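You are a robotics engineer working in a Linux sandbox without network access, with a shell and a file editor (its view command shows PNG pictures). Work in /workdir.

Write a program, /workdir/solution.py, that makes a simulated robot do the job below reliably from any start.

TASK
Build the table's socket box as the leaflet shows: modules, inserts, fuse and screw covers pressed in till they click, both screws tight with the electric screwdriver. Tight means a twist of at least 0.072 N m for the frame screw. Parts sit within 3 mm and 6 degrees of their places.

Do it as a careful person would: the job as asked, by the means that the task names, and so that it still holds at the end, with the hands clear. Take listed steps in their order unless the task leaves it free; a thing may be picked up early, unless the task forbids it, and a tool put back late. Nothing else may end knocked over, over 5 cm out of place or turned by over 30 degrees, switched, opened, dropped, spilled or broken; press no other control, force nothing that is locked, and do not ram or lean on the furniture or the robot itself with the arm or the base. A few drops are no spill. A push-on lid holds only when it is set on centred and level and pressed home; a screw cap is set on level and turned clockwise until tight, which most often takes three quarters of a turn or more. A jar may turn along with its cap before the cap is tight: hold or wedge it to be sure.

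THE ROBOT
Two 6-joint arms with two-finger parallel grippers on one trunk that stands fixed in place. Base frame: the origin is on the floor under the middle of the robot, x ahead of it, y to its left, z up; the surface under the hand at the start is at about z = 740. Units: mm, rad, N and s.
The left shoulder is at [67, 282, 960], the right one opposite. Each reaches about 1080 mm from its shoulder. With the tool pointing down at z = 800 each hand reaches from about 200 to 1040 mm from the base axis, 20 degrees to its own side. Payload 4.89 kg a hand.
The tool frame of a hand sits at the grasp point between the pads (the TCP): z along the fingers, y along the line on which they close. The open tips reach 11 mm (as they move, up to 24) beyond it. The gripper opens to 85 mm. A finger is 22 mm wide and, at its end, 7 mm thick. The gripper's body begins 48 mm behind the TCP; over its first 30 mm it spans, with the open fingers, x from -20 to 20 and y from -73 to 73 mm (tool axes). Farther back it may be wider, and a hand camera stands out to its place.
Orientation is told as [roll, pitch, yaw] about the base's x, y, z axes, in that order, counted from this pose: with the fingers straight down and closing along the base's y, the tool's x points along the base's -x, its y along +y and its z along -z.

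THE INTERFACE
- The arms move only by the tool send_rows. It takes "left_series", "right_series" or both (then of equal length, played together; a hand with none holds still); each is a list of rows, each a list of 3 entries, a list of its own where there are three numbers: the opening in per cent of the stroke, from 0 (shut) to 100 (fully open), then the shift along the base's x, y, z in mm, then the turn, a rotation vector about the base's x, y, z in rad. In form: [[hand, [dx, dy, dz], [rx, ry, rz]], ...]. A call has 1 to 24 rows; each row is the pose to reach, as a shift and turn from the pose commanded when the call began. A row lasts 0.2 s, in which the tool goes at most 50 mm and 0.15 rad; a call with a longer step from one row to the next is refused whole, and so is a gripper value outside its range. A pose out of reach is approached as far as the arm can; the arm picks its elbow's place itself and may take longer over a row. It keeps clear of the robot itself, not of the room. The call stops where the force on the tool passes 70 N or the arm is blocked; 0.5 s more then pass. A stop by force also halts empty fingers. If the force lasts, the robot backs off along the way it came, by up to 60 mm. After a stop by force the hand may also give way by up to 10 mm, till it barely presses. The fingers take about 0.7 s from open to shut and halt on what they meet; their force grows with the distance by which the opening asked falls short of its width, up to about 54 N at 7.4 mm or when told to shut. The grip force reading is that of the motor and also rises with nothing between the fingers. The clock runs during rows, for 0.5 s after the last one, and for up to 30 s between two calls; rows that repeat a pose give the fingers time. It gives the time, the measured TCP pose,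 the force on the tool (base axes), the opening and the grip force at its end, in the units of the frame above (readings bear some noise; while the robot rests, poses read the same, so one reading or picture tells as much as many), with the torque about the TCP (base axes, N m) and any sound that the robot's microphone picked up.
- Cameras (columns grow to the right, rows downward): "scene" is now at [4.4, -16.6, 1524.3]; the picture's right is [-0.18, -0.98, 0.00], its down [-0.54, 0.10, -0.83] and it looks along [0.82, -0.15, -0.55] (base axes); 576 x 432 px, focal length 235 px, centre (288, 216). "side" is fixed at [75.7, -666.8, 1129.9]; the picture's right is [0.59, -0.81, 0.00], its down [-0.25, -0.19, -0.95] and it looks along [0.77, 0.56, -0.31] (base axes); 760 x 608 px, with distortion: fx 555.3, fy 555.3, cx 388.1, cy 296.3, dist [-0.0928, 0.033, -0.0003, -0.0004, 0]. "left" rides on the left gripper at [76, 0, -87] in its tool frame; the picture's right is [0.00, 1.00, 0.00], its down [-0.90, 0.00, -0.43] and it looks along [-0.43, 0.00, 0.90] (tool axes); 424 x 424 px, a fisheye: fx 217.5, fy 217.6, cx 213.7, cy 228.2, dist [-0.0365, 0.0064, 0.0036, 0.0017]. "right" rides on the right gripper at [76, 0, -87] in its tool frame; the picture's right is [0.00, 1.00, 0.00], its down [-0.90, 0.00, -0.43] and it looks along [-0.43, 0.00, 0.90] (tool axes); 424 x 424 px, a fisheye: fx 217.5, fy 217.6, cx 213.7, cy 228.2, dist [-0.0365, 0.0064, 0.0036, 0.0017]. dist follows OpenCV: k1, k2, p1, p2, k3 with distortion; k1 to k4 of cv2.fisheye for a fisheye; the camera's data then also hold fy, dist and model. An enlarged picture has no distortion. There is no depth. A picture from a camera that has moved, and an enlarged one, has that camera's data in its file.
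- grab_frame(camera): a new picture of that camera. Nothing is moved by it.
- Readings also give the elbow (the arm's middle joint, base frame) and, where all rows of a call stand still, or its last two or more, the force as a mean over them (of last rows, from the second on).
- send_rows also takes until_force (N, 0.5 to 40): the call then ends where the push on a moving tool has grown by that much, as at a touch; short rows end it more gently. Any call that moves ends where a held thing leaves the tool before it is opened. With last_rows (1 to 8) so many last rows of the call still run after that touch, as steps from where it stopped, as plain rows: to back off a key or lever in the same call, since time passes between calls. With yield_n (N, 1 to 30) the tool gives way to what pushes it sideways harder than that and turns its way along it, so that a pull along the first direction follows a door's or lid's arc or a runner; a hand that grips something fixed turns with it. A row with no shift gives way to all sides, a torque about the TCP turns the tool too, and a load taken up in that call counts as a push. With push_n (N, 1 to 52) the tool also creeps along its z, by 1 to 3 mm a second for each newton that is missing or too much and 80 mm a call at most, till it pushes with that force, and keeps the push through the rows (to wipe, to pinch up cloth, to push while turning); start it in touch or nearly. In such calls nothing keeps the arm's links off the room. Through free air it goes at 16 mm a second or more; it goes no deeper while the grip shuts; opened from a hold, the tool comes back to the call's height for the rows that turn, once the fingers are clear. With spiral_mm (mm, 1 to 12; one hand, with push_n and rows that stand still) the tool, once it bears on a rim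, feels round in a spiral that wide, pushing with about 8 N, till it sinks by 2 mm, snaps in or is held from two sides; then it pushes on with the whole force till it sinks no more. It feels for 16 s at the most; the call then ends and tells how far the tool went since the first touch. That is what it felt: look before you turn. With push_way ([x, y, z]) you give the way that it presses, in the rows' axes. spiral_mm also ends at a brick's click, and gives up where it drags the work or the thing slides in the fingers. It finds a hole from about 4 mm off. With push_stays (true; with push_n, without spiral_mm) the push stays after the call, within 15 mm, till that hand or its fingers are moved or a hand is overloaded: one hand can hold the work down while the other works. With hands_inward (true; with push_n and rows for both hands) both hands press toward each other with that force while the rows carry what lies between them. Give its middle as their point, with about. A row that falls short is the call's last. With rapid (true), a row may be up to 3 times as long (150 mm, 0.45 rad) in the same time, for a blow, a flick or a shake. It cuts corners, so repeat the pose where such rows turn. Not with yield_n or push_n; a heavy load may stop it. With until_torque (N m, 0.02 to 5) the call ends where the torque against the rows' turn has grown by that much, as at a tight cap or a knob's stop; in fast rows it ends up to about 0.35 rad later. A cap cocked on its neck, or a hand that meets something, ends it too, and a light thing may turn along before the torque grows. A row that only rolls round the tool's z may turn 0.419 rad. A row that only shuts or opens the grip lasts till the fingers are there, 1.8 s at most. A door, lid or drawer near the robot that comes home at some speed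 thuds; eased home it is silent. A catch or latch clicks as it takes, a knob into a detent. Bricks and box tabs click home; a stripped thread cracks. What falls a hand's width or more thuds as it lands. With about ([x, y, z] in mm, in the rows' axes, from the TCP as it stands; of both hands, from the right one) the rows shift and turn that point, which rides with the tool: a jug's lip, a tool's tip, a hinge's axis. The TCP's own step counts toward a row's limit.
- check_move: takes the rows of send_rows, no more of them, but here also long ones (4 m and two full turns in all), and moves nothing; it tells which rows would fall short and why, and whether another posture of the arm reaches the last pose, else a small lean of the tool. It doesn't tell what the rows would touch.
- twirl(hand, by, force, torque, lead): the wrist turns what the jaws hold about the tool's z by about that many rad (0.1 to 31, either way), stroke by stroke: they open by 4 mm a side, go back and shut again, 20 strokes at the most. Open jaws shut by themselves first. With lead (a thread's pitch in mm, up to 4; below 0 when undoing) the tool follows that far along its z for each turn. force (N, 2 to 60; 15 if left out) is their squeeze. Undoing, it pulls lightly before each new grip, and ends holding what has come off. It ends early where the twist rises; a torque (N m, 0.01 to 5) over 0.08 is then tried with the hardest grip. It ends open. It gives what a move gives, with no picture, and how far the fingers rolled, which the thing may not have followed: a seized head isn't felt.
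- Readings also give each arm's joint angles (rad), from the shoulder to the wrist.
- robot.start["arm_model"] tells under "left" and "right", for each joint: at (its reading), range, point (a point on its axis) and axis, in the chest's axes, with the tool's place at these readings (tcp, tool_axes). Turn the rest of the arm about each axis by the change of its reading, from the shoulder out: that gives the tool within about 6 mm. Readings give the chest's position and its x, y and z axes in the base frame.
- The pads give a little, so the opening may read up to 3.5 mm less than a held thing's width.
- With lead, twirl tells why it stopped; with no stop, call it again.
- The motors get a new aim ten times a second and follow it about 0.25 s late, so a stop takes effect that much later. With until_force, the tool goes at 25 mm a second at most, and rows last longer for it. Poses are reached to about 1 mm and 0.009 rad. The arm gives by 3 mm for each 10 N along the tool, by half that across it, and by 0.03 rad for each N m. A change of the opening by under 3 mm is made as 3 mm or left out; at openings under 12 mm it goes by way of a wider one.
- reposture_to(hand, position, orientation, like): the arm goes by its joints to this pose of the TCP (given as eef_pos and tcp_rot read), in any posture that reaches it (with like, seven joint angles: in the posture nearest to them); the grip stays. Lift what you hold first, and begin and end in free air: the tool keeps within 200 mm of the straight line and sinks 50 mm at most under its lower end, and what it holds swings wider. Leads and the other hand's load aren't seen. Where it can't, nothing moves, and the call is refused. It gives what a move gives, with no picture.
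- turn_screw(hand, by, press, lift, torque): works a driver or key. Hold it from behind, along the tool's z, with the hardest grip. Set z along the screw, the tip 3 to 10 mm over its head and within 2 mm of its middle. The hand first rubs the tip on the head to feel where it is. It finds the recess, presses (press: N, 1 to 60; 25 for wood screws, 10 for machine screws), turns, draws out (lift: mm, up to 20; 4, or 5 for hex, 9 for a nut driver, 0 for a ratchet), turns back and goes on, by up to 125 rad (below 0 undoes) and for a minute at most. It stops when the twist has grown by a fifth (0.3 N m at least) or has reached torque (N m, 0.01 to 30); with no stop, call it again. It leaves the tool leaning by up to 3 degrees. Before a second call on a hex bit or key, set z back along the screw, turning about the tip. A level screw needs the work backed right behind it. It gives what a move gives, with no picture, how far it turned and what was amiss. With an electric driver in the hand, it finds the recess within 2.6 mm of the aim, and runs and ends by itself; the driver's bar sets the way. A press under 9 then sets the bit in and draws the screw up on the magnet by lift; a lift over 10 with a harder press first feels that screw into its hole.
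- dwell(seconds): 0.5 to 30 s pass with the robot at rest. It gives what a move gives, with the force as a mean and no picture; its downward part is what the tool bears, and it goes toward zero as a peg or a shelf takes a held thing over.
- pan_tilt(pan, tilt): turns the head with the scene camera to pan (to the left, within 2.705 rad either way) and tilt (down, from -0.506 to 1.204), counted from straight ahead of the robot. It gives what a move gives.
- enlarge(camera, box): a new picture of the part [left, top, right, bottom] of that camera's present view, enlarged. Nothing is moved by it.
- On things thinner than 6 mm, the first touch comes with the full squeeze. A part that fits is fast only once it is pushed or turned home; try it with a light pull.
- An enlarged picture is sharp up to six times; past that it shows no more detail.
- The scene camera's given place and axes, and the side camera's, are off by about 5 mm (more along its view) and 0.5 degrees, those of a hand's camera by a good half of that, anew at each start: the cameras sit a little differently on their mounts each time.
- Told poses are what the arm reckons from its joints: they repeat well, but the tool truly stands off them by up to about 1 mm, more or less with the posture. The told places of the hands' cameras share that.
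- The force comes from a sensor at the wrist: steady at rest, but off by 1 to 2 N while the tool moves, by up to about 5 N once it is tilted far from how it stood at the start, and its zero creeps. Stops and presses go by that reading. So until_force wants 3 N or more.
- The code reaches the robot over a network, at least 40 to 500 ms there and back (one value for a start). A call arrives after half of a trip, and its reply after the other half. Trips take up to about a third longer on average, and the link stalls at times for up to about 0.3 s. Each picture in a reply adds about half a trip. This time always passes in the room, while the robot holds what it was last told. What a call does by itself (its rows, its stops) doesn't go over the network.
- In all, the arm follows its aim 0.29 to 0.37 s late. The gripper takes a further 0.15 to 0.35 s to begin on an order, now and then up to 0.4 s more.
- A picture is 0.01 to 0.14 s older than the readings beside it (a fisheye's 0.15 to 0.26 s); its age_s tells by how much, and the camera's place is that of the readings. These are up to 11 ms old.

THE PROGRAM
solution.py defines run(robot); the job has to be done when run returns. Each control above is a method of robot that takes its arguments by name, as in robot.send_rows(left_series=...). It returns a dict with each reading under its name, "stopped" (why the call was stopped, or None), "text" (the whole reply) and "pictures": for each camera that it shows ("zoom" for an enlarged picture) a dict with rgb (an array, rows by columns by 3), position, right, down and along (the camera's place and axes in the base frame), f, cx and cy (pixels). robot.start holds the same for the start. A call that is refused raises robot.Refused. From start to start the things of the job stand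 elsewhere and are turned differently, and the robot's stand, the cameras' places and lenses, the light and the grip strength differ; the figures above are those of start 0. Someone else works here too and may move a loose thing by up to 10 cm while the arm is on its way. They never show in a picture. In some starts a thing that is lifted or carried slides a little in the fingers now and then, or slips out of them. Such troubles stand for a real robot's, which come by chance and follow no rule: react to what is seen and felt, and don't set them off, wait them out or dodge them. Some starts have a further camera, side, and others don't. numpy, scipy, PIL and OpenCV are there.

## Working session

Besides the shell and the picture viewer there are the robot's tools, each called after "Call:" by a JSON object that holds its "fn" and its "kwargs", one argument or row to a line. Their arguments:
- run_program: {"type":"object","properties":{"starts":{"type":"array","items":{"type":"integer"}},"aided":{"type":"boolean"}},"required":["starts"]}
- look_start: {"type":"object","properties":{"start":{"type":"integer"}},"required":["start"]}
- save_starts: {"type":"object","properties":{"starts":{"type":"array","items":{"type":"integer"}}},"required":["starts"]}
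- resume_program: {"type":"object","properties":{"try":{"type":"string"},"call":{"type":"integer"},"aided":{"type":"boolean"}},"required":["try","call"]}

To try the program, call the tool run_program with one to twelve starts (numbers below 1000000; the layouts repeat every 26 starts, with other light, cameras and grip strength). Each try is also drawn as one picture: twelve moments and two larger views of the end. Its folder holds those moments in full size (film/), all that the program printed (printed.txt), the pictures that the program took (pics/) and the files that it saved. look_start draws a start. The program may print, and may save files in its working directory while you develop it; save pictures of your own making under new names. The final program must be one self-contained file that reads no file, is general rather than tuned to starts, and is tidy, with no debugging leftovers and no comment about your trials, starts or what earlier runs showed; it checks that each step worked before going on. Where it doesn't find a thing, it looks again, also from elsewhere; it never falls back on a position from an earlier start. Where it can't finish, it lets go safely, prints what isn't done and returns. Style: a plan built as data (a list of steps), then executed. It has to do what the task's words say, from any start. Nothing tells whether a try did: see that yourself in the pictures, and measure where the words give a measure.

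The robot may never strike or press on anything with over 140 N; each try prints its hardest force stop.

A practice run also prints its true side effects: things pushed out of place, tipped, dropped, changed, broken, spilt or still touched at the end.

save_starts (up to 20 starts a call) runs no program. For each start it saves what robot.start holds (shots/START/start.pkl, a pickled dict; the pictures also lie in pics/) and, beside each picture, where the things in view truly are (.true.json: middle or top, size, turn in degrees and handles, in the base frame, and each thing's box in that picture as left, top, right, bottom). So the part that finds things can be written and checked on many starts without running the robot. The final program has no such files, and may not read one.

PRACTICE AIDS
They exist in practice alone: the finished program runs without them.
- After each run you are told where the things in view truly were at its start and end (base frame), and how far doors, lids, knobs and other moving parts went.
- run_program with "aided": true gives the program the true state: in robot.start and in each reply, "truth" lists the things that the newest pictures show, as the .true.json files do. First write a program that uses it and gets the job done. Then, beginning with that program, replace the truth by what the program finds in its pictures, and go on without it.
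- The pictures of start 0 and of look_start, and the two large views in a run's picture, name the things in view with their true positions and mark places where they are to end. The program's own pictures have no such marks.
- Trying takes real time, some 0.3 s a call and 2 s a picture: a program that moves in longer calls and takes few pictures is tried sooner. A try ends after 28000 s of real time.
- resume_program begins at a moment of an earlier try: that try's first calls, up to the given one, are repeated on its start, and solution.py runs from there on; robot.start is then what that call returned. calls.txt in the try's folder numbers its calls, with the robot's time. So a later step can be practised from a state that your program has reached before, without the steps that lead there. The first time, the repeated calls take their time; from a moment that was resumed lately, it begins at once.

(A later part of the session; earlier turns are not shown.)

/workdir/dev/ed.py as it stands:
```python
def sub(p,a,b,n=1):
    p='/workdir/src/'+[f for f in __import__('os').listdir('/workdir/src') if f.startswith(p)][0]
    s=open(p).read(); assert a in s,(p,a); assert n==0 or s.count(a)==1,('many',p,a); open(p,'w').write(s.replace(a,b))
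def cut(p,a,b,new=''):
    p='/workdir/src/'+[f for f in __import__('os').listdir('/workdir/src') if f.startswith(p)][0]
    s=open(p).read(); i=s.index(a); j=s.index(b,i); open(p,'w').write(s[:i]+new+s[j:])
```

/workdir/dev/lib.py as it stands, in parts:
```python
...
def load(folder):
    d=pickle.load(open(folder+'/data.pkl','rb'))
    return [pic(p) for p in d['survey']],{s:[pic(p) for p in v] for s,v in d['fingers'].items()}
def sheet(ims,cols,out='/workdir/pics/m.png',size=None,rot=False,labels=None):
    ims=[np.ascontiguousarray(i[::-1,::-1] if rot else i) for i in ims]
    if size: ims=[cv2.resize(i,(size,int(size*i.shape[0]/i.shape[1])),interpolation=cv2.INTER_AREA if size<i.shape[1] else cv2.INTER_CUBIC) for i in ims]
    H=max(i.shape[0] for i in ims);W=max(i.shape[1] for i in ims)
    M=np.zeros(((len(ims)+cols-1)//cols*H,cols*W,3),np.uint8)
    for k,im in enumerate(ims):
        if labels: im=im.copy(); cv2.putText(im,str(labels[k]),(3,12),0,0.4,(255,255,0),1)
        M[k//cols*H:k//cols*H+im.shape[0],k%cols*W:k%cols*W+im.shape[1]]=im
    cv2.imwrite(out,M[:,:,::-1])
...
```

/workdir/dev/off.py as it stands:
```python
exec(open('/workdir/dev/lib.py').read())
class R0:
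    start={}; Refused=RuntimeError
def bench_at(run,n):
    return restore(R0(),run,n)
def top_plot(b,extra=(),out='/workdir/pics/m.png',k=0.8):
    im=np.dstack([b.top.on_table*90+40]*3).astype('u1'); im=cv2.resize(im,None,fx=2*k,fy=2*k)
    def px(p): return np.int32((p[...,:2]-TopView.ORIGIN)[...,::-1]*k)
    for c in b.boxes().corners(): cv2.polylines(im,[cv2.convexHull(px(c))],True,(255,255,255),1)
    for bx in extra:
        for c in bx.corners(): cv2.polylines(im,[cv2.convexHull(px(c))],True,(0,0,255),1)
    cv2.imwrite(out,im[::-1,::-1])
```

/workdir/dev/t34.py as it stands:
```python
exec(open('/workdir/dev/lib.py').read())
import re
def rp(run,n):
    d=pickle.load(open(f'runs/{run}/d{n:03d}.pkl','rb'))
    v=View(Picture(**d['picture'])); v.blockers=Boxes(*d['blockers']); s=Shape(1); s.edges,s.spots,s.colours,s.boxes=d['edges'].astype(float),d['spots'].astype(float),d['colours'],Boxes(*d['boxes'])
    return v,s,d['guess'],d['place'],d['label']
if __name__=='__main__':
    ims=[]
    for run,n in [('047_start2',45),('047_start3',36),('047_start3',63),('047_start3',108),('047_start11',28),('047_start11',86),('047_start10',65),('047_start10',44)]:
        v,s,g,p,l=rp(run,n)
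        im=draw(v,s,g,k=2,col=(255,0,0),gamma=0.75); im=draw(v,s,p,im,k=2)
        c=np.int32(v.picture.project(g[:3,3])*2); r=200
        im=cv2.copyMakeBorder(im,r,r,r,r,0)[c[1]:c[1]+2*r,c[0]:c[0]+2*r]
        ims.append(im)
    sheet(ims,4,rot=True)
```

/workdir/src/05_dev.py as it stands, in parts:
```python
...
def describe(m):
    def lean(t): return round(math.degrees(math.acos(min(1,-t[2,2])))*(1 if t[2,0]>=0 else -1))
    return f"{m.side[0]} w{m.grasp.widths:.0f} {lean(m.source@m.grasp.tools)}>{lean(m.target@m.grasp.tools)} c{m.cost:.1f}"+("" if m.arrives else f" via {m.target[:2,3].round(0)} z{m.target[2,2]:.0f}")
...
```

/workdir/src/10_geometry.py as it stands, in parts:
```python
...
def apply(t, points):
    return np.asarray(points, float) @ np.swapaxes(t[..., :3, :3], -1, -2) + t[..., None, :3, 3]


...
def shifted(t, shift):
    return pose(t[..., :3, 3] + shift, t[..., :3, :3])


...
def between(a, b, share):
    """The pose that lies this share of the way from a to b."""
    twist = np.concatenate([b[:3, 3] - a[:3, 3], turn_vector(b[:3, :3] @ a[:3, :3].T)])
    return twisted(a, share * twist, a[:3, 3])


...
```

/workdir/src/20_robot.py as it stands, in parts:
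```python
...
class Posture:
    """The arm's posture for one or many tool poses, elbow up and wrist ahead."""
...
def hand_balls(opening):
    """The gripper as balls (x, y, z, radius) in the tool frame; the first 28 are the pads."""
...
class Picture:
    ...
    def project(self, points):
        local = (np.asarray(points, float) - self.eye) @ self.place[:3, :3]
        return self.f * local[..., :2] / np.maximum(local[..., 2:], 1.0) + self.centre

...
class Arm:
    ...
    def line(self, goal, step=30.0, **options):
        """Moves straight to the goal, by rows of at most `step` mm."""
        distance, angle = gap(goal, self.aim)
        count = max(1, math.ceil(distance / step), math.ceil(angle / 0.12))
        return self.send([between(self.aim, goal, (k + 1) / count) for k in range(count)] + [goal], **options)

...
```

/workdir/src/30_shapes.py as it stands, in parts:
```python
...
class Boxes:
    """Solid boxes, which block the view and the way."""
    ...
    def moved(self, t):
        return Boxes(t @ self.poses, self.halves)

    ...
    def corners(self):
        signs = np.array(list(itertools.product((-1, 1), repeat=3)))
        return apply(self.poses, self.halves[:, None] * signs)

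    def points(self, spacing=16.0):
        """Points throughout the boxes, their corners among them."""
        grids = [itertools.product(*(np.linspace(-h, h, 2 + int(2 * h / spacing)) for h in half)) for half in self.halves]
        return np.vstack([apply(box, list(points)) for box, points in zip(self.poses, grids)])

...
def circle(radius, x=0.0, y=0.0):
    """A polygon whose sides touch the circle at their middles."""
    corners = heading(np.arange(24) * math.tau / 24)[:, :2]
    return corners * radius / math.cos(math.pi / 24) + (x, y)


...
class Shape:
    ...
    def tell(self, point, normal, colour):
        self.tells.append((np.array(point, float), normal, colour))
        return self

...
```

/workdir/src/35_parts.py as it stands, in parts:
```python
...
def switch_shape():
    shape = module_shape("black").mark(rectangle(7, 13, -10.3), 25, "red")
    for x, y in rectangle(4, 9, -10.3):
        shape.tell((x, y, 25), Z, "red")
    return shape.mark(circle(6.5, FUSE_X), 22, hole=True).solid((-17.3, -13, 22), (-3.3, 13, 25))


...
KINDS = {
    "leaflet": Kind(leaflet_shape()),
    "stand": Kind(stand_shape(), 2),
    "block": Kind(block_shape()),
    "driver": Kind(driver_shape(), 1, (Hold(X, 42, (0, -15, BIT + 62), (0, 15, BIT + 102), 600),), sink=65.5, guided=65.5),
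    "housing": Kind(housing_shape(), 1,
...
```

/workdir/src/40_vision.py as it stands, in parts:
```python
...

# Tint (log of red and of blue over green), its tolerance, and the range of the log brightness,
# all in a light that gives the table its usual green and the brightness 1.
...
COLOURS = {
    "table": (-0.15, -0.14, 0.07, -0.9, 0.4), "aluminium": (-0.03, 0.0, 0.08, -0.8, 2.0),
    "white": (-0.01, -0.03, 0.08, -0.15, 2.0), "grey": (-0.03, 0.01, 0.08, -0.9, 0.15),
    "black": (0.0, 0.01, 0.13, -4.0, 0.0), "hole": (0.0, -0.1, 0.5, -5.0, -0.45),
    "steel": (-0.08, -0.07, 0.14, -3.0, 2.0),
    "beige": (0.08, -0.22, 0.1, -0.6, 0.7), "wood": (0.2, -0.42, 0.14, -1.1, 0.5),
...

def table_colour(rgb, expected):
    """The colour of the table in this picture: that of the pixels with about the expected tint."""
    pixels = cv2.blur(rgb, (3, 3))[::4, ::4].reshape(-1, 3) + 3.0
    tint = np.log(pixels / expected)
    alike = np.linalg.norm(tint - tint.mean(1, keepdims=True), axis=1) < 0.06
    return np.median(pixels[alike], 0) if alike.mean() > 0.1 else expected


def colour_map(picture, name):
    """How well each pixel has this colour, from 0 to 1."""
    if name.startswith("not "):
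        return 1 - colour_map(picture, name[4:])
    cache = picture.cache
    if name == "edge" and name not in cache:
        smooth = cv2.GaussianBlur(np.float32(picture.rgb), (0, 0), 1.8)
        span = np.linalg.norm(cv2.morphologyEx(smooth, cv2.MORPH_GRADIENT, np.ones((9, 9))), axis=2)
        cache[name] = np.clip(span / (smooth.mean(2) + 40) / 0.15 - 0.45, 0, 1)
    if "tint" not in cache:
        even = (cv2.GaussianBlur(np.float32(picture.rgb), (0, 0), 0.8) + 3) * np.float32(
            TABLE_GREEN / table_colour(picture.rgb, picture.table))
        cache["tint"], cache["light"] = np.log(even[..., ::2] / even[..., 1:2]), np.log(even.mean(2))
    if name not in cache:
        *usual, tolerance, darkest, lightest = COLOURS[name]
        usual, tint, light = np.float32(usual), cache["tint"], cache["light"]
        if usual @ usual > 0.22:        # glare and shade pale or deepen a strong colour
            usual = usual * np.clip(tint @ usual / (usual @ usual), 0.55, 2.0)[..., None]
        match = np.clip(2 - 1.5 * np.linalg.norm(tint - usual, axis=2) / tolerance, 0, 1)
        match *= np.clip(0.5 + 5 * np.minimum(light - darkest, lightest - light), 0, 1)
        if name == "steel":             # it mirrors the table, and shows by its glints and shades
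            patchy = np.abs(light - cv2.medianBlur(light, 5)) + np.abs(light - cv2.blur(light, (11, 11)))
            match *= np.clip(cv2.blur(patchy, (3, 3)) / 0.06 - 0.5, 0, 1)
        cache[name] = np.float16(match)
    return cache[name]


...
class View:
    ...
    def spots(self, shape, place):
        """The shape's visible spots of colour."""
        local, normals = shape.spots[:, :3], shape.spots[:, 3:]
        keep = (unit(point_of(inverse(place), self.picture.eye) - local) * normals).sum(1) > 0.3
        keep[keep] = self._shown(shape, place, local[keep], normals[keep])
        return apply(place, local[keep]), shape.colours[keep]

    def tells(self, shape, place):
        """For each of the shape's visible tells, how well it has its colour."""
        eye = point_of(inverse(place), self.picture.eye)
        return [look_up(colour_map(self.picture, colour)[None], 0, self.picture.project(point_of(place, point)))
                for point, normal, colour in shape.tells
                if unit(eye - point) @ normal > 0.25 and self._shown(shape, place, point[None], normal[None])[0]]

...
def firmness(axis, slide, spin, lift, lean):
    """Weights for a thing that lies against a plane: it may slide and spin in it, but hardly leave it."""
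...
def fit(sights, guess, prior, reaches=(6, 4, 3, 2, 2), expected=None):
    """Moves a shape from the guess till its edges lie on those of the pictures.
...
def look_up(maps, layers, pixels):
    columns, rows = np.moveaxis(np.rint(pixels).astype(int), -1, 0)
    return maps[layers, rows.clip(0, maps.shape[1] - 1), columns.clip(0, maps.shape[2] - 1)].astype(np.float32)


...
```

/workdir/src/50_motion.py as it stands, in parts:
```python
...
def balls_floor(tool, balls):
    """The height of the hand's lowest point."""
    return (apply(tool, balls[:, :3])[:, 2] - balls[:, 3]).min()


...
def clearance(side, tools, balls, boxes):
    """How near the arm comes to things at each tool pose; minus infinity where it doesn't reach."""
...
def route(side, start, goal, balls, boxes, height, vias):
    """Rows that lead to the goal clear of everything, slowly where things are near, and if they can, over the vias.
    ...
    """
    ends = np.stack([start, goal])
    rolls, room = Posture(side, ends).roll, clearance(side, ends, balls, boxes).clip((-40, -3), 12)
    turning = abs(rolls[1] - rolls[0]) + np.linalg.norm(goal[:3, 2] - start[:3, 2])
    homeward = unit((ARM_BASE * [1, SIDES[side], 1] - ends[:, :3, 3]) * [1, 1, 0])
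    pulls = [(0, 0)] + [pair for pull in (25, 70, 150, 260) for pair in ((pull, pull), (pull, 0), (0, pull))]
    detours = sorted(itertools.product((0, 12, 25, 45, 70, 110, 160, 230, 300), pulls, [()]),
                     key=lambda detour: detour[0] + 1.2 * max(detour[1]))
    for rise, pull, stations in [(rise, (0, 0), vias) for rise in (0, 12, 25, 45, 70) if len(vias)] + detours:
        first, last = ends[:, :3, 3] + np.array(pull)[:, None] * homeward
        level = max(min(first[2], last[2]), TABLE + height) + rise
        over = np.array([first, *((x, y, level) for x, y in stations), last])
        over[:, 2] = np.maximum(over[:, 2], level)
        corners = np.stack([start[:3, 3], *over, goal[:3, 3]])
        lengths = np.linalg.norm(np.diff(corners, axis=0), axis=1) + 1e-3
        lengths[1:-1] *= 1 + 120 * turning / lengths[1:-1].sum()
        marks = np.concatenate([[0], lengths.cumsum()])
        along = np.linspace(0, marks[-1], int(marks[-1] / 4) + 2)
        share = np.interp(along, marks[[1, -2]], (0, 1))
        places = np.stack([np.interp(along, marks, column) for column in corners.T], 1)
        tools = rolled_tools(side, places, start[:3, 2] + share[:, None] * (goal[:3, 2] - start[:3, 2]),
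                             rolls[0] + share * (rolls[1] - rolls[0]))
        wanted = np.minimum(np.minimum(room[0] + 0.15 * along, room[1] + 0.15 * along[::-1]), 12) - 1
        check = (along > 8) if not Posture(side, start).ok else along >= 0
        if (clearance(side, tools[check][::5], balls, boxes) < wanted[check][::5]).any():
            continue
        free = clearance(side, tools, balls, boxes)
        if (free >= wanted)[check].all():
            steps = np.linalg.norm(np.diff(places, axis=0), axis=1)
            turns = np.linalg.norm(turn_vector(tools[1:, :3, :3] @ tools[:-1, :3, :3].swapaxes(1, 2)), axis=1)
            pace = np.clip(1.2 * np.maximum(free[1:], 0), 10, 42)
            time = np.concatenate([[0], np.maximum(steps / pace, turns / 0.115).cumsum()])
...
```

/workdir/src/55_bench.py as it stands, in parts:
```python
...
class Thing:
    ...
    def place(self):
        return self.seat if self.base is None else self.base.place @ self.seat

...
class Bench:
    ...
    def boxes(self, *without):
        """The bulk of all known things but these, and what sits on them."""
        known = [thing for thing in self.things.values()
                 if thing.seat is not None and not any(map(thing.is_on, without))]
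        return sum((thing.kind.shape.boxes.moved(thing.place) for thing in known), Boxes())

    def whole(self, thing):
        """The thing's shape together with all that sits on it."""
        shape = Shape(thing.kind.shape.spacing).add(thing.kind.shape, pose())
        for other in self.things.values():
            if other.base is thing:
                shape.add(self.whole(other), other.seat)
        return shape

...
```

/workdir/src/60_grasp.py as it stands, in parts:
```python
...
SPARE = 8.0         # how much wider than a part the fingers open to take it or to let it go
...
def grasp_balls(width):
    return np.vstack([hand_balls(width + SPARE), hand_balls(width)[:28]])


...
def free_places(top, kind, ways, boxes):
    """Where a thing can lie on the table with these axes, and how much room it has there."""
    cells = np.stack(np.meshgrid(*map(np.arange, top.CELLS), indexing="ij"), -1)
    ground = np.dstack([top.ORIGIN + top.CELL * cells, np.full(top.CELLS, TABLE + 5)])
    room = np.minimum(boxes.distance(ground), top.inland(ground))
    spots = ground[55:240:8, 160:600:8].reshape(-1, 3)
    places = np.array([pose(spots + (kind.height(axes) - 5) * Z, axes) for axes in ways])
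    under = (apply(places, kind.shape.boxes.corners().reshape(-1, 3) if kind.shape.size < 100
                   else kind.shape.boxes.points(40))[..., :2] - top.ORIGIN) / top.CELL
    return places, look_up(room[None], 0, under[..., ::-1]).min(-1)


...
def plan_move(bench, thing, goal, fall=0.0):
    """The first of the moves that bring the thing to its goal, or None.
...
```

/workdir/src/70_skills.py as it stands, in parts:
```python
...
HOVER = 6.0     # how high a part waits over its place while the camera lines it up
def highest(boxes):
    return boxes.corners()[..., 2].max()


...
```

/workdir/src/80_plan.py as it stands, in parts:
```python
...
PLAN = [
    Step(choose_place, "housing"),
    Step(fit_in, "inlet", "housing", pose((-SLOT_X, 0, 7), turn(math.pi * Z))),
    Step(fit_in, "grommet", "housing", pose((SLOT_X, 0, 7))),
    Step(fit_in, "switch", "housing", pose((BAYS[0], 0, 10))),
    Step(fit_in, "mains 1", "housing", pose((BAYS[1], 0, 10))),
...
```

```bash
cd /workdir; cat > dev/t41.py <<'EOF'
exec(open('/workdir/dev/t34.py').read().split("if __name__")[0])
from collections import defaultdict
D=defaultdict(list)
for f in sorted(glob.glob('runs/051_start*/d*.pkl')+glob.glob('runs/047_start*/d*.pkl')):
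    run,n=f.split('/')[1],int(f[-7:-4])
    lab=pickle.load(open(f,'rb'))['label']
    if not any(w in lab for w in ('insert','fuse','grommet','charger','driver')) or 'head' in lab or 'round' in lab: continue
    v,s,g,p,l=rp(run,n)
    if float(l.split()[-1])<0.5 and 'confirm' in l: p=fit([(v,s)],g,firmness(Z,3,0.3,0.3,0.005))[0]
    elif float(l.split()[-1])<0.55: continue
    pts,names=v.spots(s,p)
    if not len(pts): continue
    colour_map(v.picture,'red'); c=v.picture.cache
    for nm in set(names):
        px=v.picture.project(pts[names==nm]); px=px[::len(px)//12+1]
        D[nm].append(np.stack([look_up(c['tint'][...,0][None],0,px),look_up(c['tint'][...,1][None],0,px),look_up(c['light'][None],0,px),look_up(colour_map(v.picture,nm)[None],0,px)],1))
D={k:np.vstack(v) for k,v in D.items()}
pickle.dump(D,open('/tmp/tints.pkl','wb'))
EOF
python3 dev/t41.py; cat > dev/t42.py <<'EOF'
exec(open('/workdir/dev/lib.py').read())
D=pickle.load(open('/tmp/tints.pkl','rb'))
im=np.full((900,1000,3),255,'u1'); P=lambda t:(int(550+200*t[0]),int(330-200*t[1]))
for k in range(-3,4): cv2.line(im,P((k,-3)),P((k,3)),(220,)*3); cv2.line(im,P((-3,k)),P((3,k)),(220,)*3)
col=dict(blue=(255,0,0),purple=(200,0,150),green=(0,160,0),yellow=(0,190,190),orange=(0,120,255),red=(0,0,255),teal=(160,160,0))
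for k,c in col.items():
    for t in D[k]: cv2.circle(im,P(t),1,c,-1)
    print(k,len(D[k]),D[k][:,3].mean().round(2),np.percentile(D[k][:,2],[1,5,95,99]))
for k,c in COLOURS.items():
    cv2.circle(im,P(c),int(200*c[2]),(0,0,0),1); cv2.putText(im,k,P(c),0,0.4,(0,0,0))
cv2.imwrite('pics/m.png',im)
EOF
python3 dev/t42.py
```

```text
blue 2017 0.82 [-1.46 -1.17 -0.02  0.1 ]
purple 1407 0.93 [-1.59 -1.32 -0.13  0.19]
green 320 0.89 [-1.71 -1.53 -0.24 -0.11]
yellow 392 0.96 [-1.31 -0.86  0.27  0.42]
orange 796 0.78 [-2.38 -1.7   0.45  1.54]
red 1068 0.99 [-0.93 -0.77 -0.06  0.07]
teal 912 1.0 [-1.07 -0.92 -0.03  0.06]
```

View /workdir/pics/m.png

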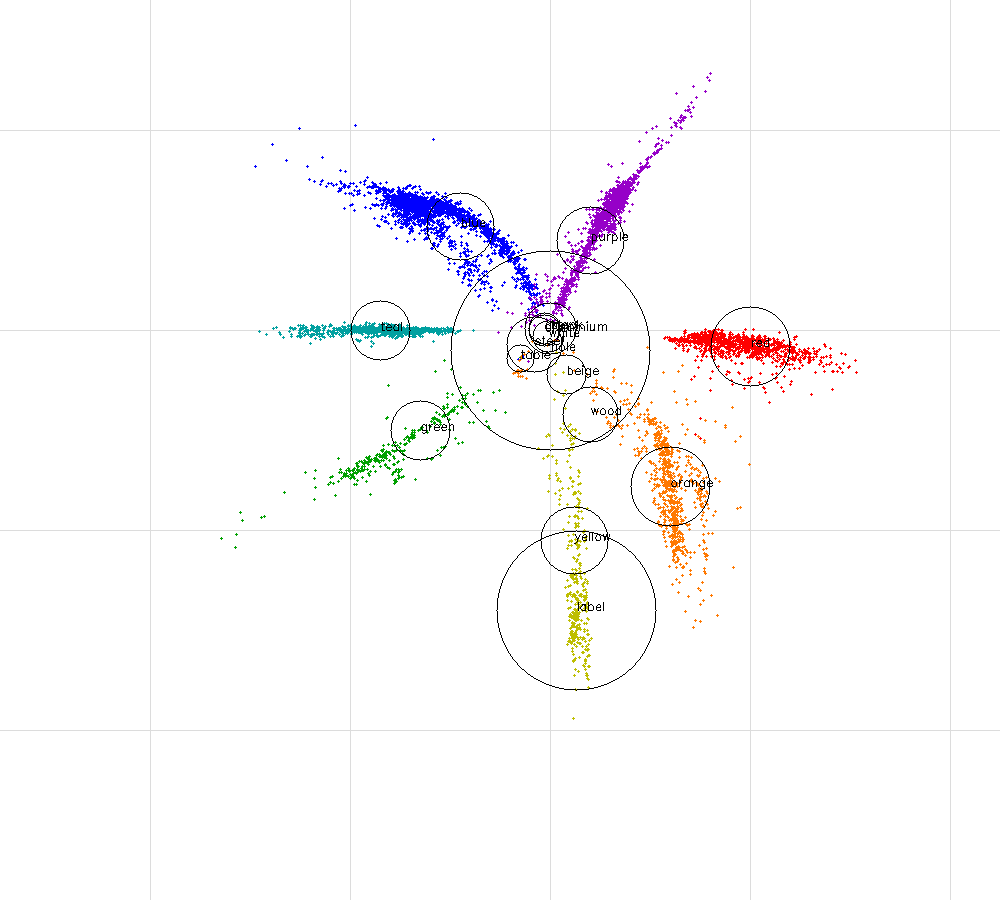

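```bash
cd /workdir; f(){ grep -v '^      ' runs/051_start$1/trace.txt | grep -v 'take: \|line up' | cut -c1-170; }; echo == 9; f 9 | tail -22; echo == 4; f 4 | tail -18;  echo == 12; f 12 | grep -A22 'fit in the switch'
```

```text
== 9
  #0 inspect housing 0.83 lead 5.0 [ 0.1  0.4 -0.1] true-est [0.1 0.  0.1] tilt 0/0
ck 34 1 fit in the inlet
  #1 inspect inlet 0.88 lead 4.6 [ 0.9 -0.1 -0.8] true-est [-0.4  0.   0.8] tilt 0/1
inlet: l w17 -15>-15 c0.6
  #2 confirm inlet 0.91 [ 0.5  0.  -1. ]
found inlet 0.71 [711. 346. 748.]
  #3 inspect inlet 0.91 lead 5.0 [ 0.   0.1 -1.6] true-est [ 0.6 -0.   1.1] tilt 90/89
  #4 round inlet 0.72 lead 4.6 [ 1.   0.2 -1. ] true-est [-0.4 -0.1  0.5] tilt 90/90
inlet: l w20 0>0 c4.5 via [766. 312.] z0
  #8 inspect inlet 0.87 lead 4.7 [-0.  -0.2 -1.5] true-est [0.6 0.2 1. ] tilt 90/89
inlet: l w20 0>0 c4.5 via [766. 312.] z0
  #9 inspect inlet 0.90 lead 5.0 [-0.4  0.1 -1.1] true-est [ 0.5 -0.   0.6] tilt 90/90
inlet: l w30 0>0 c4.5 via [878. 376.] z0
ck 162 end
== 4
  push 0: sunk 18.6 moved [-0.8 -0.3 -8.2]  
  push 0: sunk 33.9 moved [  0.3  -0.1 -15.3]  
  push 0: sunk 47.6 moved [ -0.5  -0.2 -13.7]  
  push 0: sunk 63.9 moved [  0.3   0.2 -16.3]  
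driver: r w42 45>45 c1.6
  #158 confirm driver 0.86 [ 1.1 -2.   0.4]
  bit height 0.9
  #159 head housing 0.81 [ 5.3 -7.   0. ]
  #160 head driver 0.30 [-6.9  2.6  0. ] [  1.  -0. -19.]
  bit height -0.3
  #161 head stand 0.74 [  7.2 -10.5   0. ]
  #162 head driver 0.54 [0.8 1.7 0. ] [ 2. -0. -8.]
  in: touched True sunk 7.0 of 67.2 force [ 3.  0. -3.] 
  push 0: sunk 21.4 moved [  0.   -0.1 -14.4]  
  push 0: sunk 37.9 moved [  0.3  -0.4 -16.5]  
  push 0: sunk 53.6 moved [ -0.5  -0.2 -15.7]  
  push 0: sunk 64.4 moved [ -0.4   0.3 -10.8]  
ck 1069 end
== 12
ck 108 3 fit in the switch
  #14 inspect switch 0.96 lead 5.0 [-0.9 -0.5 -0.6] true-est [ 1.1 -1.   1.6] tilt 0/0
switch: l w45 0>0 c0.1
  #15 confirm switch 0.85 [ 1.4  0.5 -0.3]
found switch 0.83 [787. 280. 764.]
  #16 inspect switch 0.83 lead 0.0 [ 0.5 -1.4  0.7] true-est [-0.1 -1.  -3.7] tilt 90/180
  #17 round switch 0.76 lead 0.1 [-0.1 -0.8 -3. ] true-est [ 0.5 -1.6 -0. ] tilt 90/90
switch: l w45 -30>60 c1.9
  #21 confirm switch 0.59 [-0.3 -0.1 -0.4]
  #22 held 0.49 [-0.  -0.1 -0.1] -0.0 true-est [-0.9 -0.2  1.9] tilt 0/0
  #23 confirm housing 0.90 [-0.3 -0.8 -0.2]
  #24 held 0.48 [ 0.  -0.  -0.1] -0.0 true-est [-0.6 -0.3  1.6] tilt 0/0
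  #25 confirm housing 0.92 [-0.3  0.  -0.1]
  in: touched True sunk 12.3 of 20.2 force [ 2. -1.  2.] 
  press left lean 0: first 21.1, at 40 N 0.5 [-3.  2. 40.] heard: snap
ck 191 4 fit in the mains 1
  #26 inspect mains 1 0.93 lead 1.7 [ 0.3 -1.3 -0.1] true-est [-0.6 -0.8  0.1] tilt 0/0
mains 1: l w45 0>0 c0.2
  #27 confirm mains 1 0.88 [-0.7  0.3 -0.2]
  #28 held 0.76 [0.1 0.  3.1] -0.1 true-est [-1.1 -1.5 -0.3] tilt 0/0
  #29 confirm housing 0.73 [0.7 1.6 0.4]
  #30 held 0.79 [-0.1 -0.   0.4] -0.0 true-est [-1.2 -1.2  0.3] tilt 0/0
  #31 confirm housing 0.70 [ 0.2 -2.9  0.7]
```

```bash
cd /workdir; grep -v '^      ' runs/051_start4/trace.txt | grep 'head \|^driver' | cut -c1-120 | tail -24; for s in 1 3 5 6 8 13; do grep 'head driver' runs/051_start$s/trace.txt | awk '{printf "%s ",$4}'; grep '^driver' runs/051_start$s/trace.txt; done; python3 - <<'EOF'
import cv2,numpy as np
ims=[cv2.imread(f'/workdir/runs/051_start{s}/d{n:03d}.jpg') for s,n in ((12,16),(12,17),(12,18),(12,19),(12,20),(12,22),(4,159),(4,160))]
ims=[cv2.resize(i,(390,390)) for i in ims]
cv2.imwrite('/workdir/pics/m.png',np.vstack([np.hstack(ims[:4]),np.hstack(ims[4:])]))
EOF
```

```text
driver: r w42 45>45 c1.7
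  #144 head housing 0.81 [ 4.6 -6.8  0. ]
  #145 head driver 0.29 [-9.6  2.2  0. ] [0. 0. 4.]
  #146 head stand 0.73 [  7.4 -10.7   0. ]
  #147 head driver 0.53 [2.7 0.1 0. ] [ -2.   1. -13.]
driver: r w42 45>45 c1.7
  #149 head housing 0.81 [ 5.3 -6.9  0. ]
  #150 head driver 0.31 [-9.6  2.7  0. ] [ 1. -0. 49.]
  #151 head stand 0.74 [  7.2 -10.6   0. ]
  #152 head driver 0.52 [0.5 1.5 0. ] [  1.   0. -10.]
driver: r w42 45>45 c1.7
  #154 head housing 0.82 [ 5.1 -7.   0. ]
  #155 head driver 0.31 [-8.3  3.   0. ] [ 1. -0. 36.]
  #156 head stand 0.75 [  6.3 -10.6   0. ]
  #157 head driver 0.54 [-0.   2.2  0. ] [  2.  -0. -18.]
driver: r w42 45>45 c1.6
  #159 head housing 0.81 [ 5.3 -7.   0. ]
  #160 head driver 0.30 [-6.9  2.6  0. ] [  1.  -0. -19.]
  #161 head stand 0.74 [  7.2 -10.5   0. ]
  #162 head driver 0.54 [0.8 1.7 0. ] [ 2. -0. -8.]
0.76 0.77 0.56 driver: r w42 -45>-45 c4.4
0.78 0.78 0.59 driver: r w42 -45>-45 c4.6
0.75 0.80 0.60 driver: r w42 -15>-15 c1.4
0.77 0.75 0.60 driver: r w42 30>30 c1.1
0.81 0.77 0.61 driver: r w42 -30>-30 c1.8
0.70 0.66 0.68 driver: r w42 -45>-45 c4.4
```

View /workdir/pics/m.png

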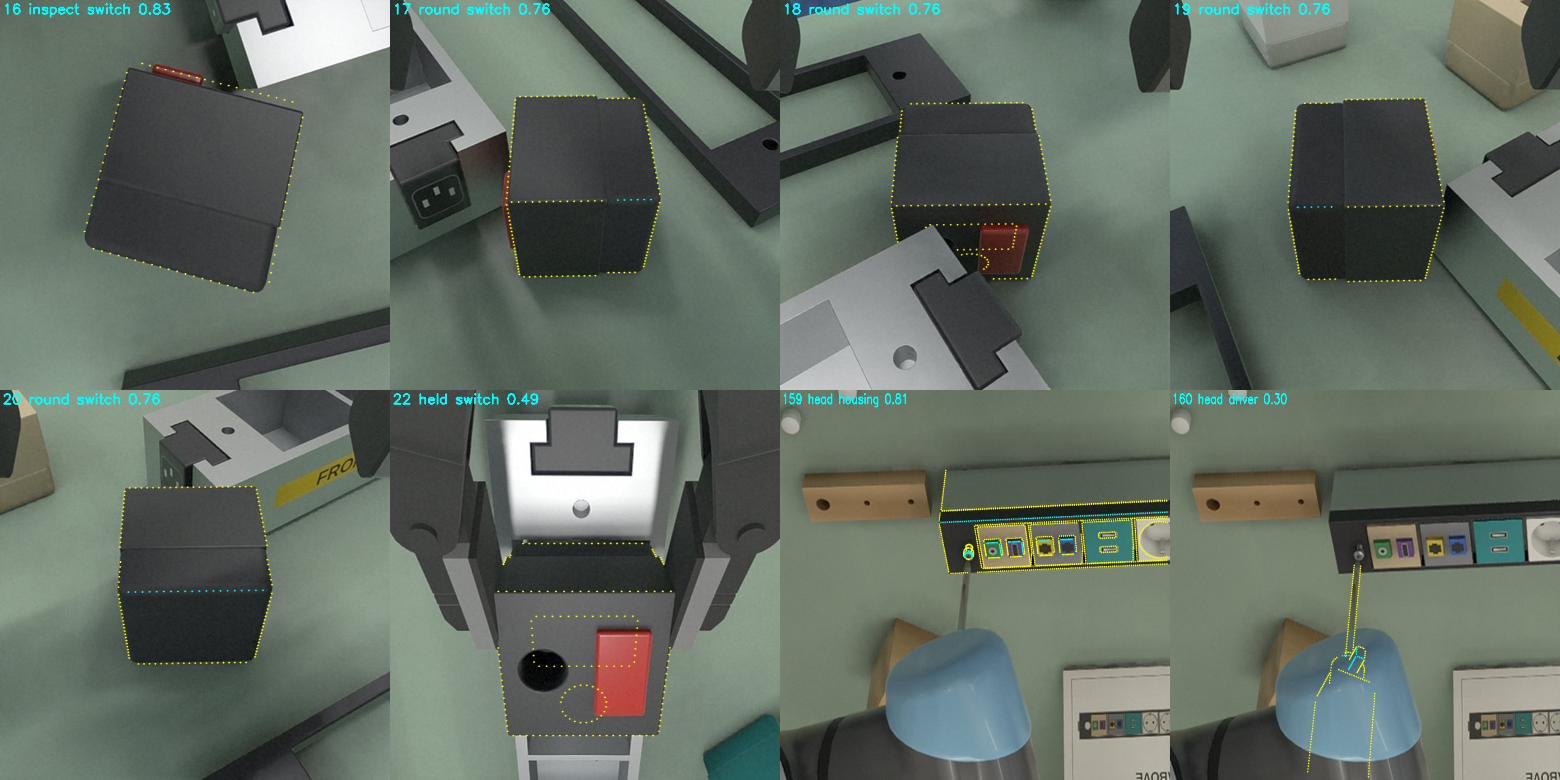

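```bash
cd /workdir; cat > dev/t43.py <<'EOF'
exec(open('/workdir/dev/off.py').read())
b=bench_at('051_start9',162)
th=b['inlet']; st=PLAN[1]; goal=shifted(b['housing'].place@st.seat,16*Z)
m=plan_move(b,th,goal); print(describe(m))
arm=b.arms[m.side]; tool=m.source@m.grasp.tools
hover = highest(b.whole(th).boxes.moved(th.place)) + HOVER - balls_floor(tool, grasp_balls(m.grasp.widths))
g=shifted(tool,hover*Z); balls=hand_balls(m.grasp.widths+SPARE)
print(tool.round(2),hover,[clearance(m.side,shifted(tool,h*Z)[None],balls,b.boxes(th)) for h in (0,5,10,hover,40,60,80,120)], clearance(m.side,g[None],balls,b.boxes()), Posture(m.side,g).roll)
print(route(m.side,arm.aim,g,balls,b.boxes(),90,()) is not None)
EOF
python3 dev/t43.py; grep -v '^      ' runs/051_start9/trace.txt | tail -3;  grep -A6 '^inlet: l w30' runs/051_start9/trace.txt | cut -c1-150; for s in 1 3 5 6 8 13; do grep 'head driver\|tighten nudge' runs/051_start$s/trace.txt | awk '/head driver/{printf "\n  %s %s %s %s: ",$4,$5,$6,$7} /tighten/{if ($0~/click/) printf "%s %s CLICK",$3,$4; else printf "."}'; done
```

```text
l w30 0>0 c4.5 via [878. 376.] z0
[[ -0.97  -0.24   0.   714.93]
 [ -0.24   0.97  -0.   346.85]
 [ -0.    -0.    -1.   767.05]
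 [  0.     0.     0.     1.  ]] 20.000000000003638 [array([3.82]), array([7.07]), array([8.68]), array([8.66]), array([8.82]), array([22.56]), array([36.]), array([36.])] [8.66] 0.15022061365116404
False
  #9 inspect inlet 0.90 lead 5.0 [-0.4  0.1 -1.1] true-est [ 0.5 -0.   0.6] tilt 90/90
inlet: l w30 0>0 c4.5 via [878. 376.] z0
ck 162 end
inlet: l w30 0>0 c4.5 via [878. 376.] z0
      l n1 d[0. 0. 0.] at [775.7 328.7 818.1] err [-0.12  0.02  0.18] [-2. -2.  4.] F[-0.  0.  1.] w38.1   
      r n2 d[0. 0. 0.] at [ 459.9 -450.2 1049.8] err [-0.17 -0.25 -0.13] [-5.  0. -0.] F[-1. -0. -0.] w85.3   
      l n4 d[ 0.  0. 30.] at [776.  328.7 847.9] err [ 0.2   0.02 -0.05] [-2. -2.  3.] F[0. 1. 0.] w38.1   
      l n11 d[-315.8  121.3  202.1] at [ 460.1  449.9 1050.1] err [ 0.1 -0.1  0.1] [0. 0. 0.] F[-0. -0.  0.] w38.1   
ck 162 end

  0.76 [-0.3 -0.1 0.: .(-2, 0, CLICK
  0.77 [0.1 0.2 0.: (0, 0, CLICK
  0.56 [-2.5 -0.8 0.: 
  0.78 [-3.8 0.6 -0.: (0, 0, CLICK
  0.78 [ 0.6 0.6: (0, 0, CLICK
  0.59 [ 0.1 -0.6: 
  0.75 [-0.5 1. 0.: (0, 0, CLICK
  0.80 [-0.7 -0.8 0.: (0, 0, CLICK
  0.60 [-1.3 -0.4 0.: 
  0.77 [-0.2 -0.8 -0.: (0, 0, CLICK
  0.75 [-0.7 -1.3 -0.: (0, 0, CLICK
  0.60 [0.7 0. 0.: 
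  0.81 [-0.3 0.2 -0.: (0, 0, CLICK
  0.77 [-0.7 -0.4 -0.: (0, 0, CLICK
  0.61 [ 0.9 -0.: 
  0.70 [-1. -0.5 -0.: .(-2, 0, CLICK
  0.66 [-0.4 1.1 0.: (0, 0, CLICK
  0.68 [-1.3 -0.3 0.: 
```

```bash
cd /workdir; cat > /tmp/p5.py <<'EOF'
exec(open('/workdir/dev/ed.py').read())
cut('40','# Tint (log of red','def table_colour','''# Each colour's range of log brightness, and how far its tint (the logs of red and of blue over green) may lie from
# its track, which leads from glare to deep shade. All in a light that gives the table its usual green and the brightness 1.
TABLE_GREEN = np.array([0.86, 1.0, 0.87])
COLOURS = {
    "table": (-0.9, 0.4, 0.07, [(-0.15, -0.14)]),
    "aluminium": (-0.8, 2.0, 0.08, [(-0.03, 0.0)]),
    "white": (-0.15, 2.0, 0.08, [(-0.01, -0.03)]),
    "grey": (-0.9, 0.15, 0.08, [(-0.03, 0.01)]),
    "black": (-4.0, 0.0, 0.13, [(0.0, 0.01)]),
    "hole": (-5.0, -0.45, 0.5, [(0.0, -0.1)]),
    "steel": (-3.0, 2.0, 0.14, [(-0.08, -0.07)]),
    "beige": (-0.6, 0.7, 0.1, [(0.08, -0.22)]),
    "wood": (-1.1, 0.5, 0.14, [(0.2, -0.42)]),
    "teal": (-1.5, 0.5, 0.15, [(-0.47, 0.0), (-1.7, 0.0)]),
    "green": (-1.9, 0.4, 0.15, [(-0.38, -0.3), (-0.9, -0.66), (-1.6, -1.0)]),
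    "blue": (-1.8, 0.5, 0.17, [(-0.2, 0.33), (-0.5, 0.58), (-1.4, 0.85)]),
    "purple": (-1.9, 0.4, 0.17, [(0.11, 0.25), (0.35, 0.68), (0.8, 1.28)]),
    "yellow": (-1.4, 0.6, 0.17, [(0.07, -0.58), (0.17, -2.0)]),
    "orange": (-1.6, 0.6, 0.2, [(0.35, -0.42), (0.57, -0.6), (0.72, -1.5)]),
    "red": (-1.7, 0.6, 0.2, [(0.55, -0.04), (1.8, -0.18)]),
    "label": (-2.0, 1.0, 0.4, [(0.07, -0.77), (0.26, -2.8)]),
}


def off_track(tints, track):
    """How far each tint lies from the line through the track's points."""
    track, least = np.float32(track), np.inf
    for start, way in zip(track, np.roll(track, -1, 0)[:max(len(track) - 1, 1)] - track[:max(len(track) - 1, 1)]):
        share = np.clip((tints - start) @ way / max(way @ way, 1e-6), 0, 1)
        least = np.minimum(least, np.linalg.norm(tints - start - share[..., None] * way, axis=-1))
    return least


''')
sub('40','''    track, least = np.float32(track), np.inf
    for start, way in zip(track, np.roll(track, -1, 0)[:max(len(track) - 1, 1)] - track[:max(len(track) - 1, 1)]):
''','''    track = np.float32(track)
    least = np.linalg.norm(tints - track[0], axis=-1)
    for start, way in zip(track, np.diff(track, axis=0)):
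''')
sub('40','way / max(way @ way, 1e-6), 0, 1)','way / (way @ way), 0, 1)')
cut('40','        *usual, tolerance, darkest, lightest = COLOURS[name]','        match *= np.clip(0.5 + 5','''        (darkest, lightest, tolerance, track), light = COLOURS[name], cache["light"]
        match = np.clip(2 - 1.5 * off_track(cache["tint"], track) / tolerance, 0, 1)
''')
# switch tells
sub('35','''        shape.tell((x, y, 25), Z, "red")
''','''        shape.tell((x, y, 25), Z, "red").tell((-x, y, 22), Z, "not red")
''')
# free places
sub('60','''    under = (apply(places, kind.shape.boxes.corners().reshape(-1, 3) if kind.shape.size < 100
                   else kind.shape.boxes.points(40))[..., :2] - top.ORIGIN) / top.CELL
''','''    corners = kind.shape.boxes.corners().reshape(-1, 3)
    bulk = Boxes.between(corners.min(0), corners.max(0)).points(24)
    under = (apply(places, bulk)[..., :2] - top.ORIGIN) / top.CELL
''')
# route
sub('50','''    for rise, pull, stations in [(rise, (0, 0), vias) for rise in (0, 12, 25, 45, 70) if len(vias)] + detours:
''','''    detours = [(rise, (0, 0), vias) for rise in (0, 12, 25, 45, 70) if len(vias)] + detours
    for narrow, (rise, pull, stations) in itertools.product((0, 60), detours):
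''')
sub('50','''        wanted = np.minimum(np.minimum(room[0] + 0.15 * along, room[1] + 0.15 * along[::-1]), 12) - 1
''','''        widening = 0.15 * np.maximum(along - narrow, 0)
        wanted = np.minimum(np.minimum(room[0] + widening, room[1] + widening[::-1]), 12) - 1 - narrow / 60
''')
EOF
python3 /tmp/p5.py; python3 dev/t43.py; python3 dev/t41.py; python3 dev/t42.py; cat > dev/t44.py <<'EOF'
exec(open('/workdir/dev/t34.py').read().split("if __name__")[0])
from collections import defaultdict
D=defaultdict(list)
for f in sorted(glob.glob('runs/051_start*/d*.pkl')+glob.glob('runs/047_start*/d*.pkl')):
    run,n=f.split('/')[1],int(f[-7:-4])
    lab=pickle.load(open(f,'rb'))['label']
    if not lab.startswith('held'): continue
    v,s,g,p,l=rp(run,n); k=' '.join(l.split()[1:-1]).rstrip(' 12')
    t=v.tells(KINDS[k].shape,p)
    if t: D[k].append((round(float(np.mean(t)),2),len(t),run[:3]+run[9:],n))
for k,v in D.items(): print(k,len(v),sorted(v)[:5])
EOF
python3 dev/t44.py
```

```text
l w30 0>0 c4.5 via [878. 376.] z0
[[ -0.97  -0.24   0.   714.93]
 [ -0.24   0.97  -0.   346.85]
 [ -0.    -0.    -1.   767.05]
 [  0.     0.     0.     1.  ]] 20.000000000003638 [array([3.82]), array([7.07]), array([8.68]), array([8.66]), array([8.82]), array([22.56]), array([36.]), array([36.])] [8.66] 0.15022061365116404
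True
blue 2017 0.95 [-1.46 -1.17 -0.02  0.1 ]
purple 1407 0.96 [-1.59 -1.32 -0.13  0.19]
green 320 0.92 [-1.71 -1.53 -0.24 -0.11]
yellow 392 0.97 [-1.31 -0.86  0.27  0.42]
orange 796 0.86 [-2.38 -1.7   0.45  1.54]
red 1068 0.99 [-0.93 -0.77 -0.06  0.07]
teal 912 1.0 [-1.07 -0.92 -0.03  0.06]
switch 36 [(0.38, 8, '05112', 22), (0.38, 8, '05112', 24), (0.79, 8, '0479', 13), (0.89, 8, '0474', 35), (0.91, 8, '0514', 19)]
mains 57 [(0.46, 12, '0513', 23), (0.64, 12, '0514', 27), (0.66, 11, '04710', 17), (0.66, 12, '0515', 31), (0.67, 12, '0514', 23)]
charger 26 [(1.0, 8, '0471', 25), (1.0, 8, '0471', 27), (1.0, 8, '04710', 34), (1.0, 8, '04710', 36), (1.0, 8, '04711', 23)]
blue insert 112 [(0.0, 4, '0471', 32), (0.0, 4, '0471', 50), (0.0, 4, '0473', 46), (0.0, 4, '0474', 52), (0.0, 4, '0475', 32)]
grey carrier 23 [(0.85, 8, '0473', 32), (1.0, 8, '04710', 53), (1.0, 8, '04711', 42), (1.0, 8, '0472', 71), (1.0, 8, '0473', 77)]
purple insert 91 [(0.0, 4, '0477', 54), (0.01, 4, '0477', 60), (0.02, 4, '0477', 62), (0.25, 4, '05112', 68), (0.44, 4, '04710', 112)]
beige carrier 22 [(0.88, 8, '05113', 75), (0.9, 8, '0510', 3), (1.0, 8, '04710', 80), (1.0, 8, '0472', 76), (1.0, 8, '0472', 90)]
fuse 23 [(0.86, 4, '05112', 86), (0.92, 4, '05112', 91), (0.93, 4, '0513', 73), (0.96, 4, '0516', 70), (1.0, 4, '04710', 84)]
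yellow insert 21 [(0.81, 4, '05111', 85), (0.85, 4, '0518', 88), (1.0, 4, '04710', 97), (1.0, 4, '04710', 100), (1.0, 4, '04710', 102)]
green insert 15 [(1.0, 4, '04710', 116), (1.0, 4, '04710', 118), (1.0, 4, '0472', 122), (1.0, 4, '0511', 93), (1.0, 4, '0511', 96)]
housing 1 [(1.0, 3, '0510', 9)]
inlet 1 [(0.9, 6, '0513', 3)]
```

```bash
cd /workdir; python3 - <<'EOF'
import cv2,numpy as np
ims=[cv2.imread(f'/workdir/runs/{s}/d{n:03d}.jpg') for s,n in (('051_start3',23),('051_start12',68),('047_start10',112),('051_start4',27))]
ims=[cv2.resize(i,(390,390)) for i in ims]
cv2.imwrite('/workdir/pics/m.png',np.hstack(ims))
EOF
f(){ grep -v '^      ' runs/051_start$1/trace.txt | cut -c1-150; }; f 5 | grep -A26 'fit in the frame' | head -40;  f 3 | grep -A8 'fit in the yellow'
```

```text
ck 846 14 fit in the frame
  #142 inspect frame 0.87 lead 10.0 [0.7 7.8 0.6] true-est [ 0.3 -8.6 -1.1] tilt 0/0
frame: l w56 0>0 c0.7
  #143 confirm frame 0.82 [ 0.7 -3.5 -0.4]
  take: touched -0.3 floor 3.5 force [0. 0. 2.]
  take: width 56.0 force [-1.  0.  2.] seat [0.2 0.3 0.1]
  #144 held 0.82 [-0.1 -0.1  0.2] 0.1 true-est [-0.9 -4.8  0.9] tilt 1/0
  #145 confirm housing 0.81 [ 1.7  0.1 -0.1]
  line up [1.85 0.21 0.23] 0.003
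  #146 held 0.82 [-0.1  0.2  0.1] 0.0 true-est [-1.  -4.8  0.6] tilt 1/0
  #147 confirm housing 0.80 [-0.1 -0.  -0.1]
  line up [-0.34  0.18  0.01] 0.003
  in: touched True sunk 0.8 of 13.4 force [-1.  1. -0.] 
  push 0: sunk 4.2 moved [-0.1  0.  -2.9]  
  push 1: sunk 4.0 moved [-0.1  0.2  0. ]  
  push 2: sunk 2.8 moved [-5.4  4.5 -0.7]  
  #148 held 0.81 [-1.3  0.1 -0.6] -0.2 true-est [-1.4 -3.1 -3.3] tilt 3/1
  set down True 0.2
  #149 inspect frame 0.93 lead 10.0 [ 1.2 -0.  -0.4] true-est [-0.4 -0.1 -0.1] tilt 0/0
frame: r w56 0>0 c0.7
  #150 confirm frame 0.82 [-1.3  0.1 -0. ]
  take: touched -0.5 floor 3.9 force [0. 0. 2.]
  take: width 56.0 force [-1.  0.  2.] seat [-0.4 -0.4  0. ]
  #151 held 0.79 [-0.3  0.1 -0.1] -0.0 true-est [1.  0.2 0.3] tilt 0/0
  #152 confirm housing 0.83 [-0.   0.7 -0.5]
  line up [ 0.54  0.2  -0.65] 0.010
  in: touched True sunk 11.7 of 12.9 force [ 0.  0. -0.] 
ck 489 11 fit in the yellow insert
  #79 inspect yellow insert 0.91 lead 4.3 [ 1.  -0.7  0.1] true-est [-0.7  0.7 -0.6] tilt 90/90
yellow insert: r w17 0>0 c4.1 via [ 702. -216.] z0
  #80 confirm yellow insert 0.94 [-1.2  1.1  0.5]
  take: touched None floor 8.8 force [ 0. -0.  1.]
  take: width 16.8 force [-0. -0.  1.] seat [ 0.2  0.  -0.3]
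  #81 held 0.87 [-0.   0.   0.1] 0.0 true-est [ 0.5  1.3 -0.7] tilt 90/90
  set down True -0.2
  #82 inspect yellow insert 0.95 lead 4.7 [ 0.1  0.4 -0.9] true-est [0.1 0.9 0.4] tilt 90/90
```

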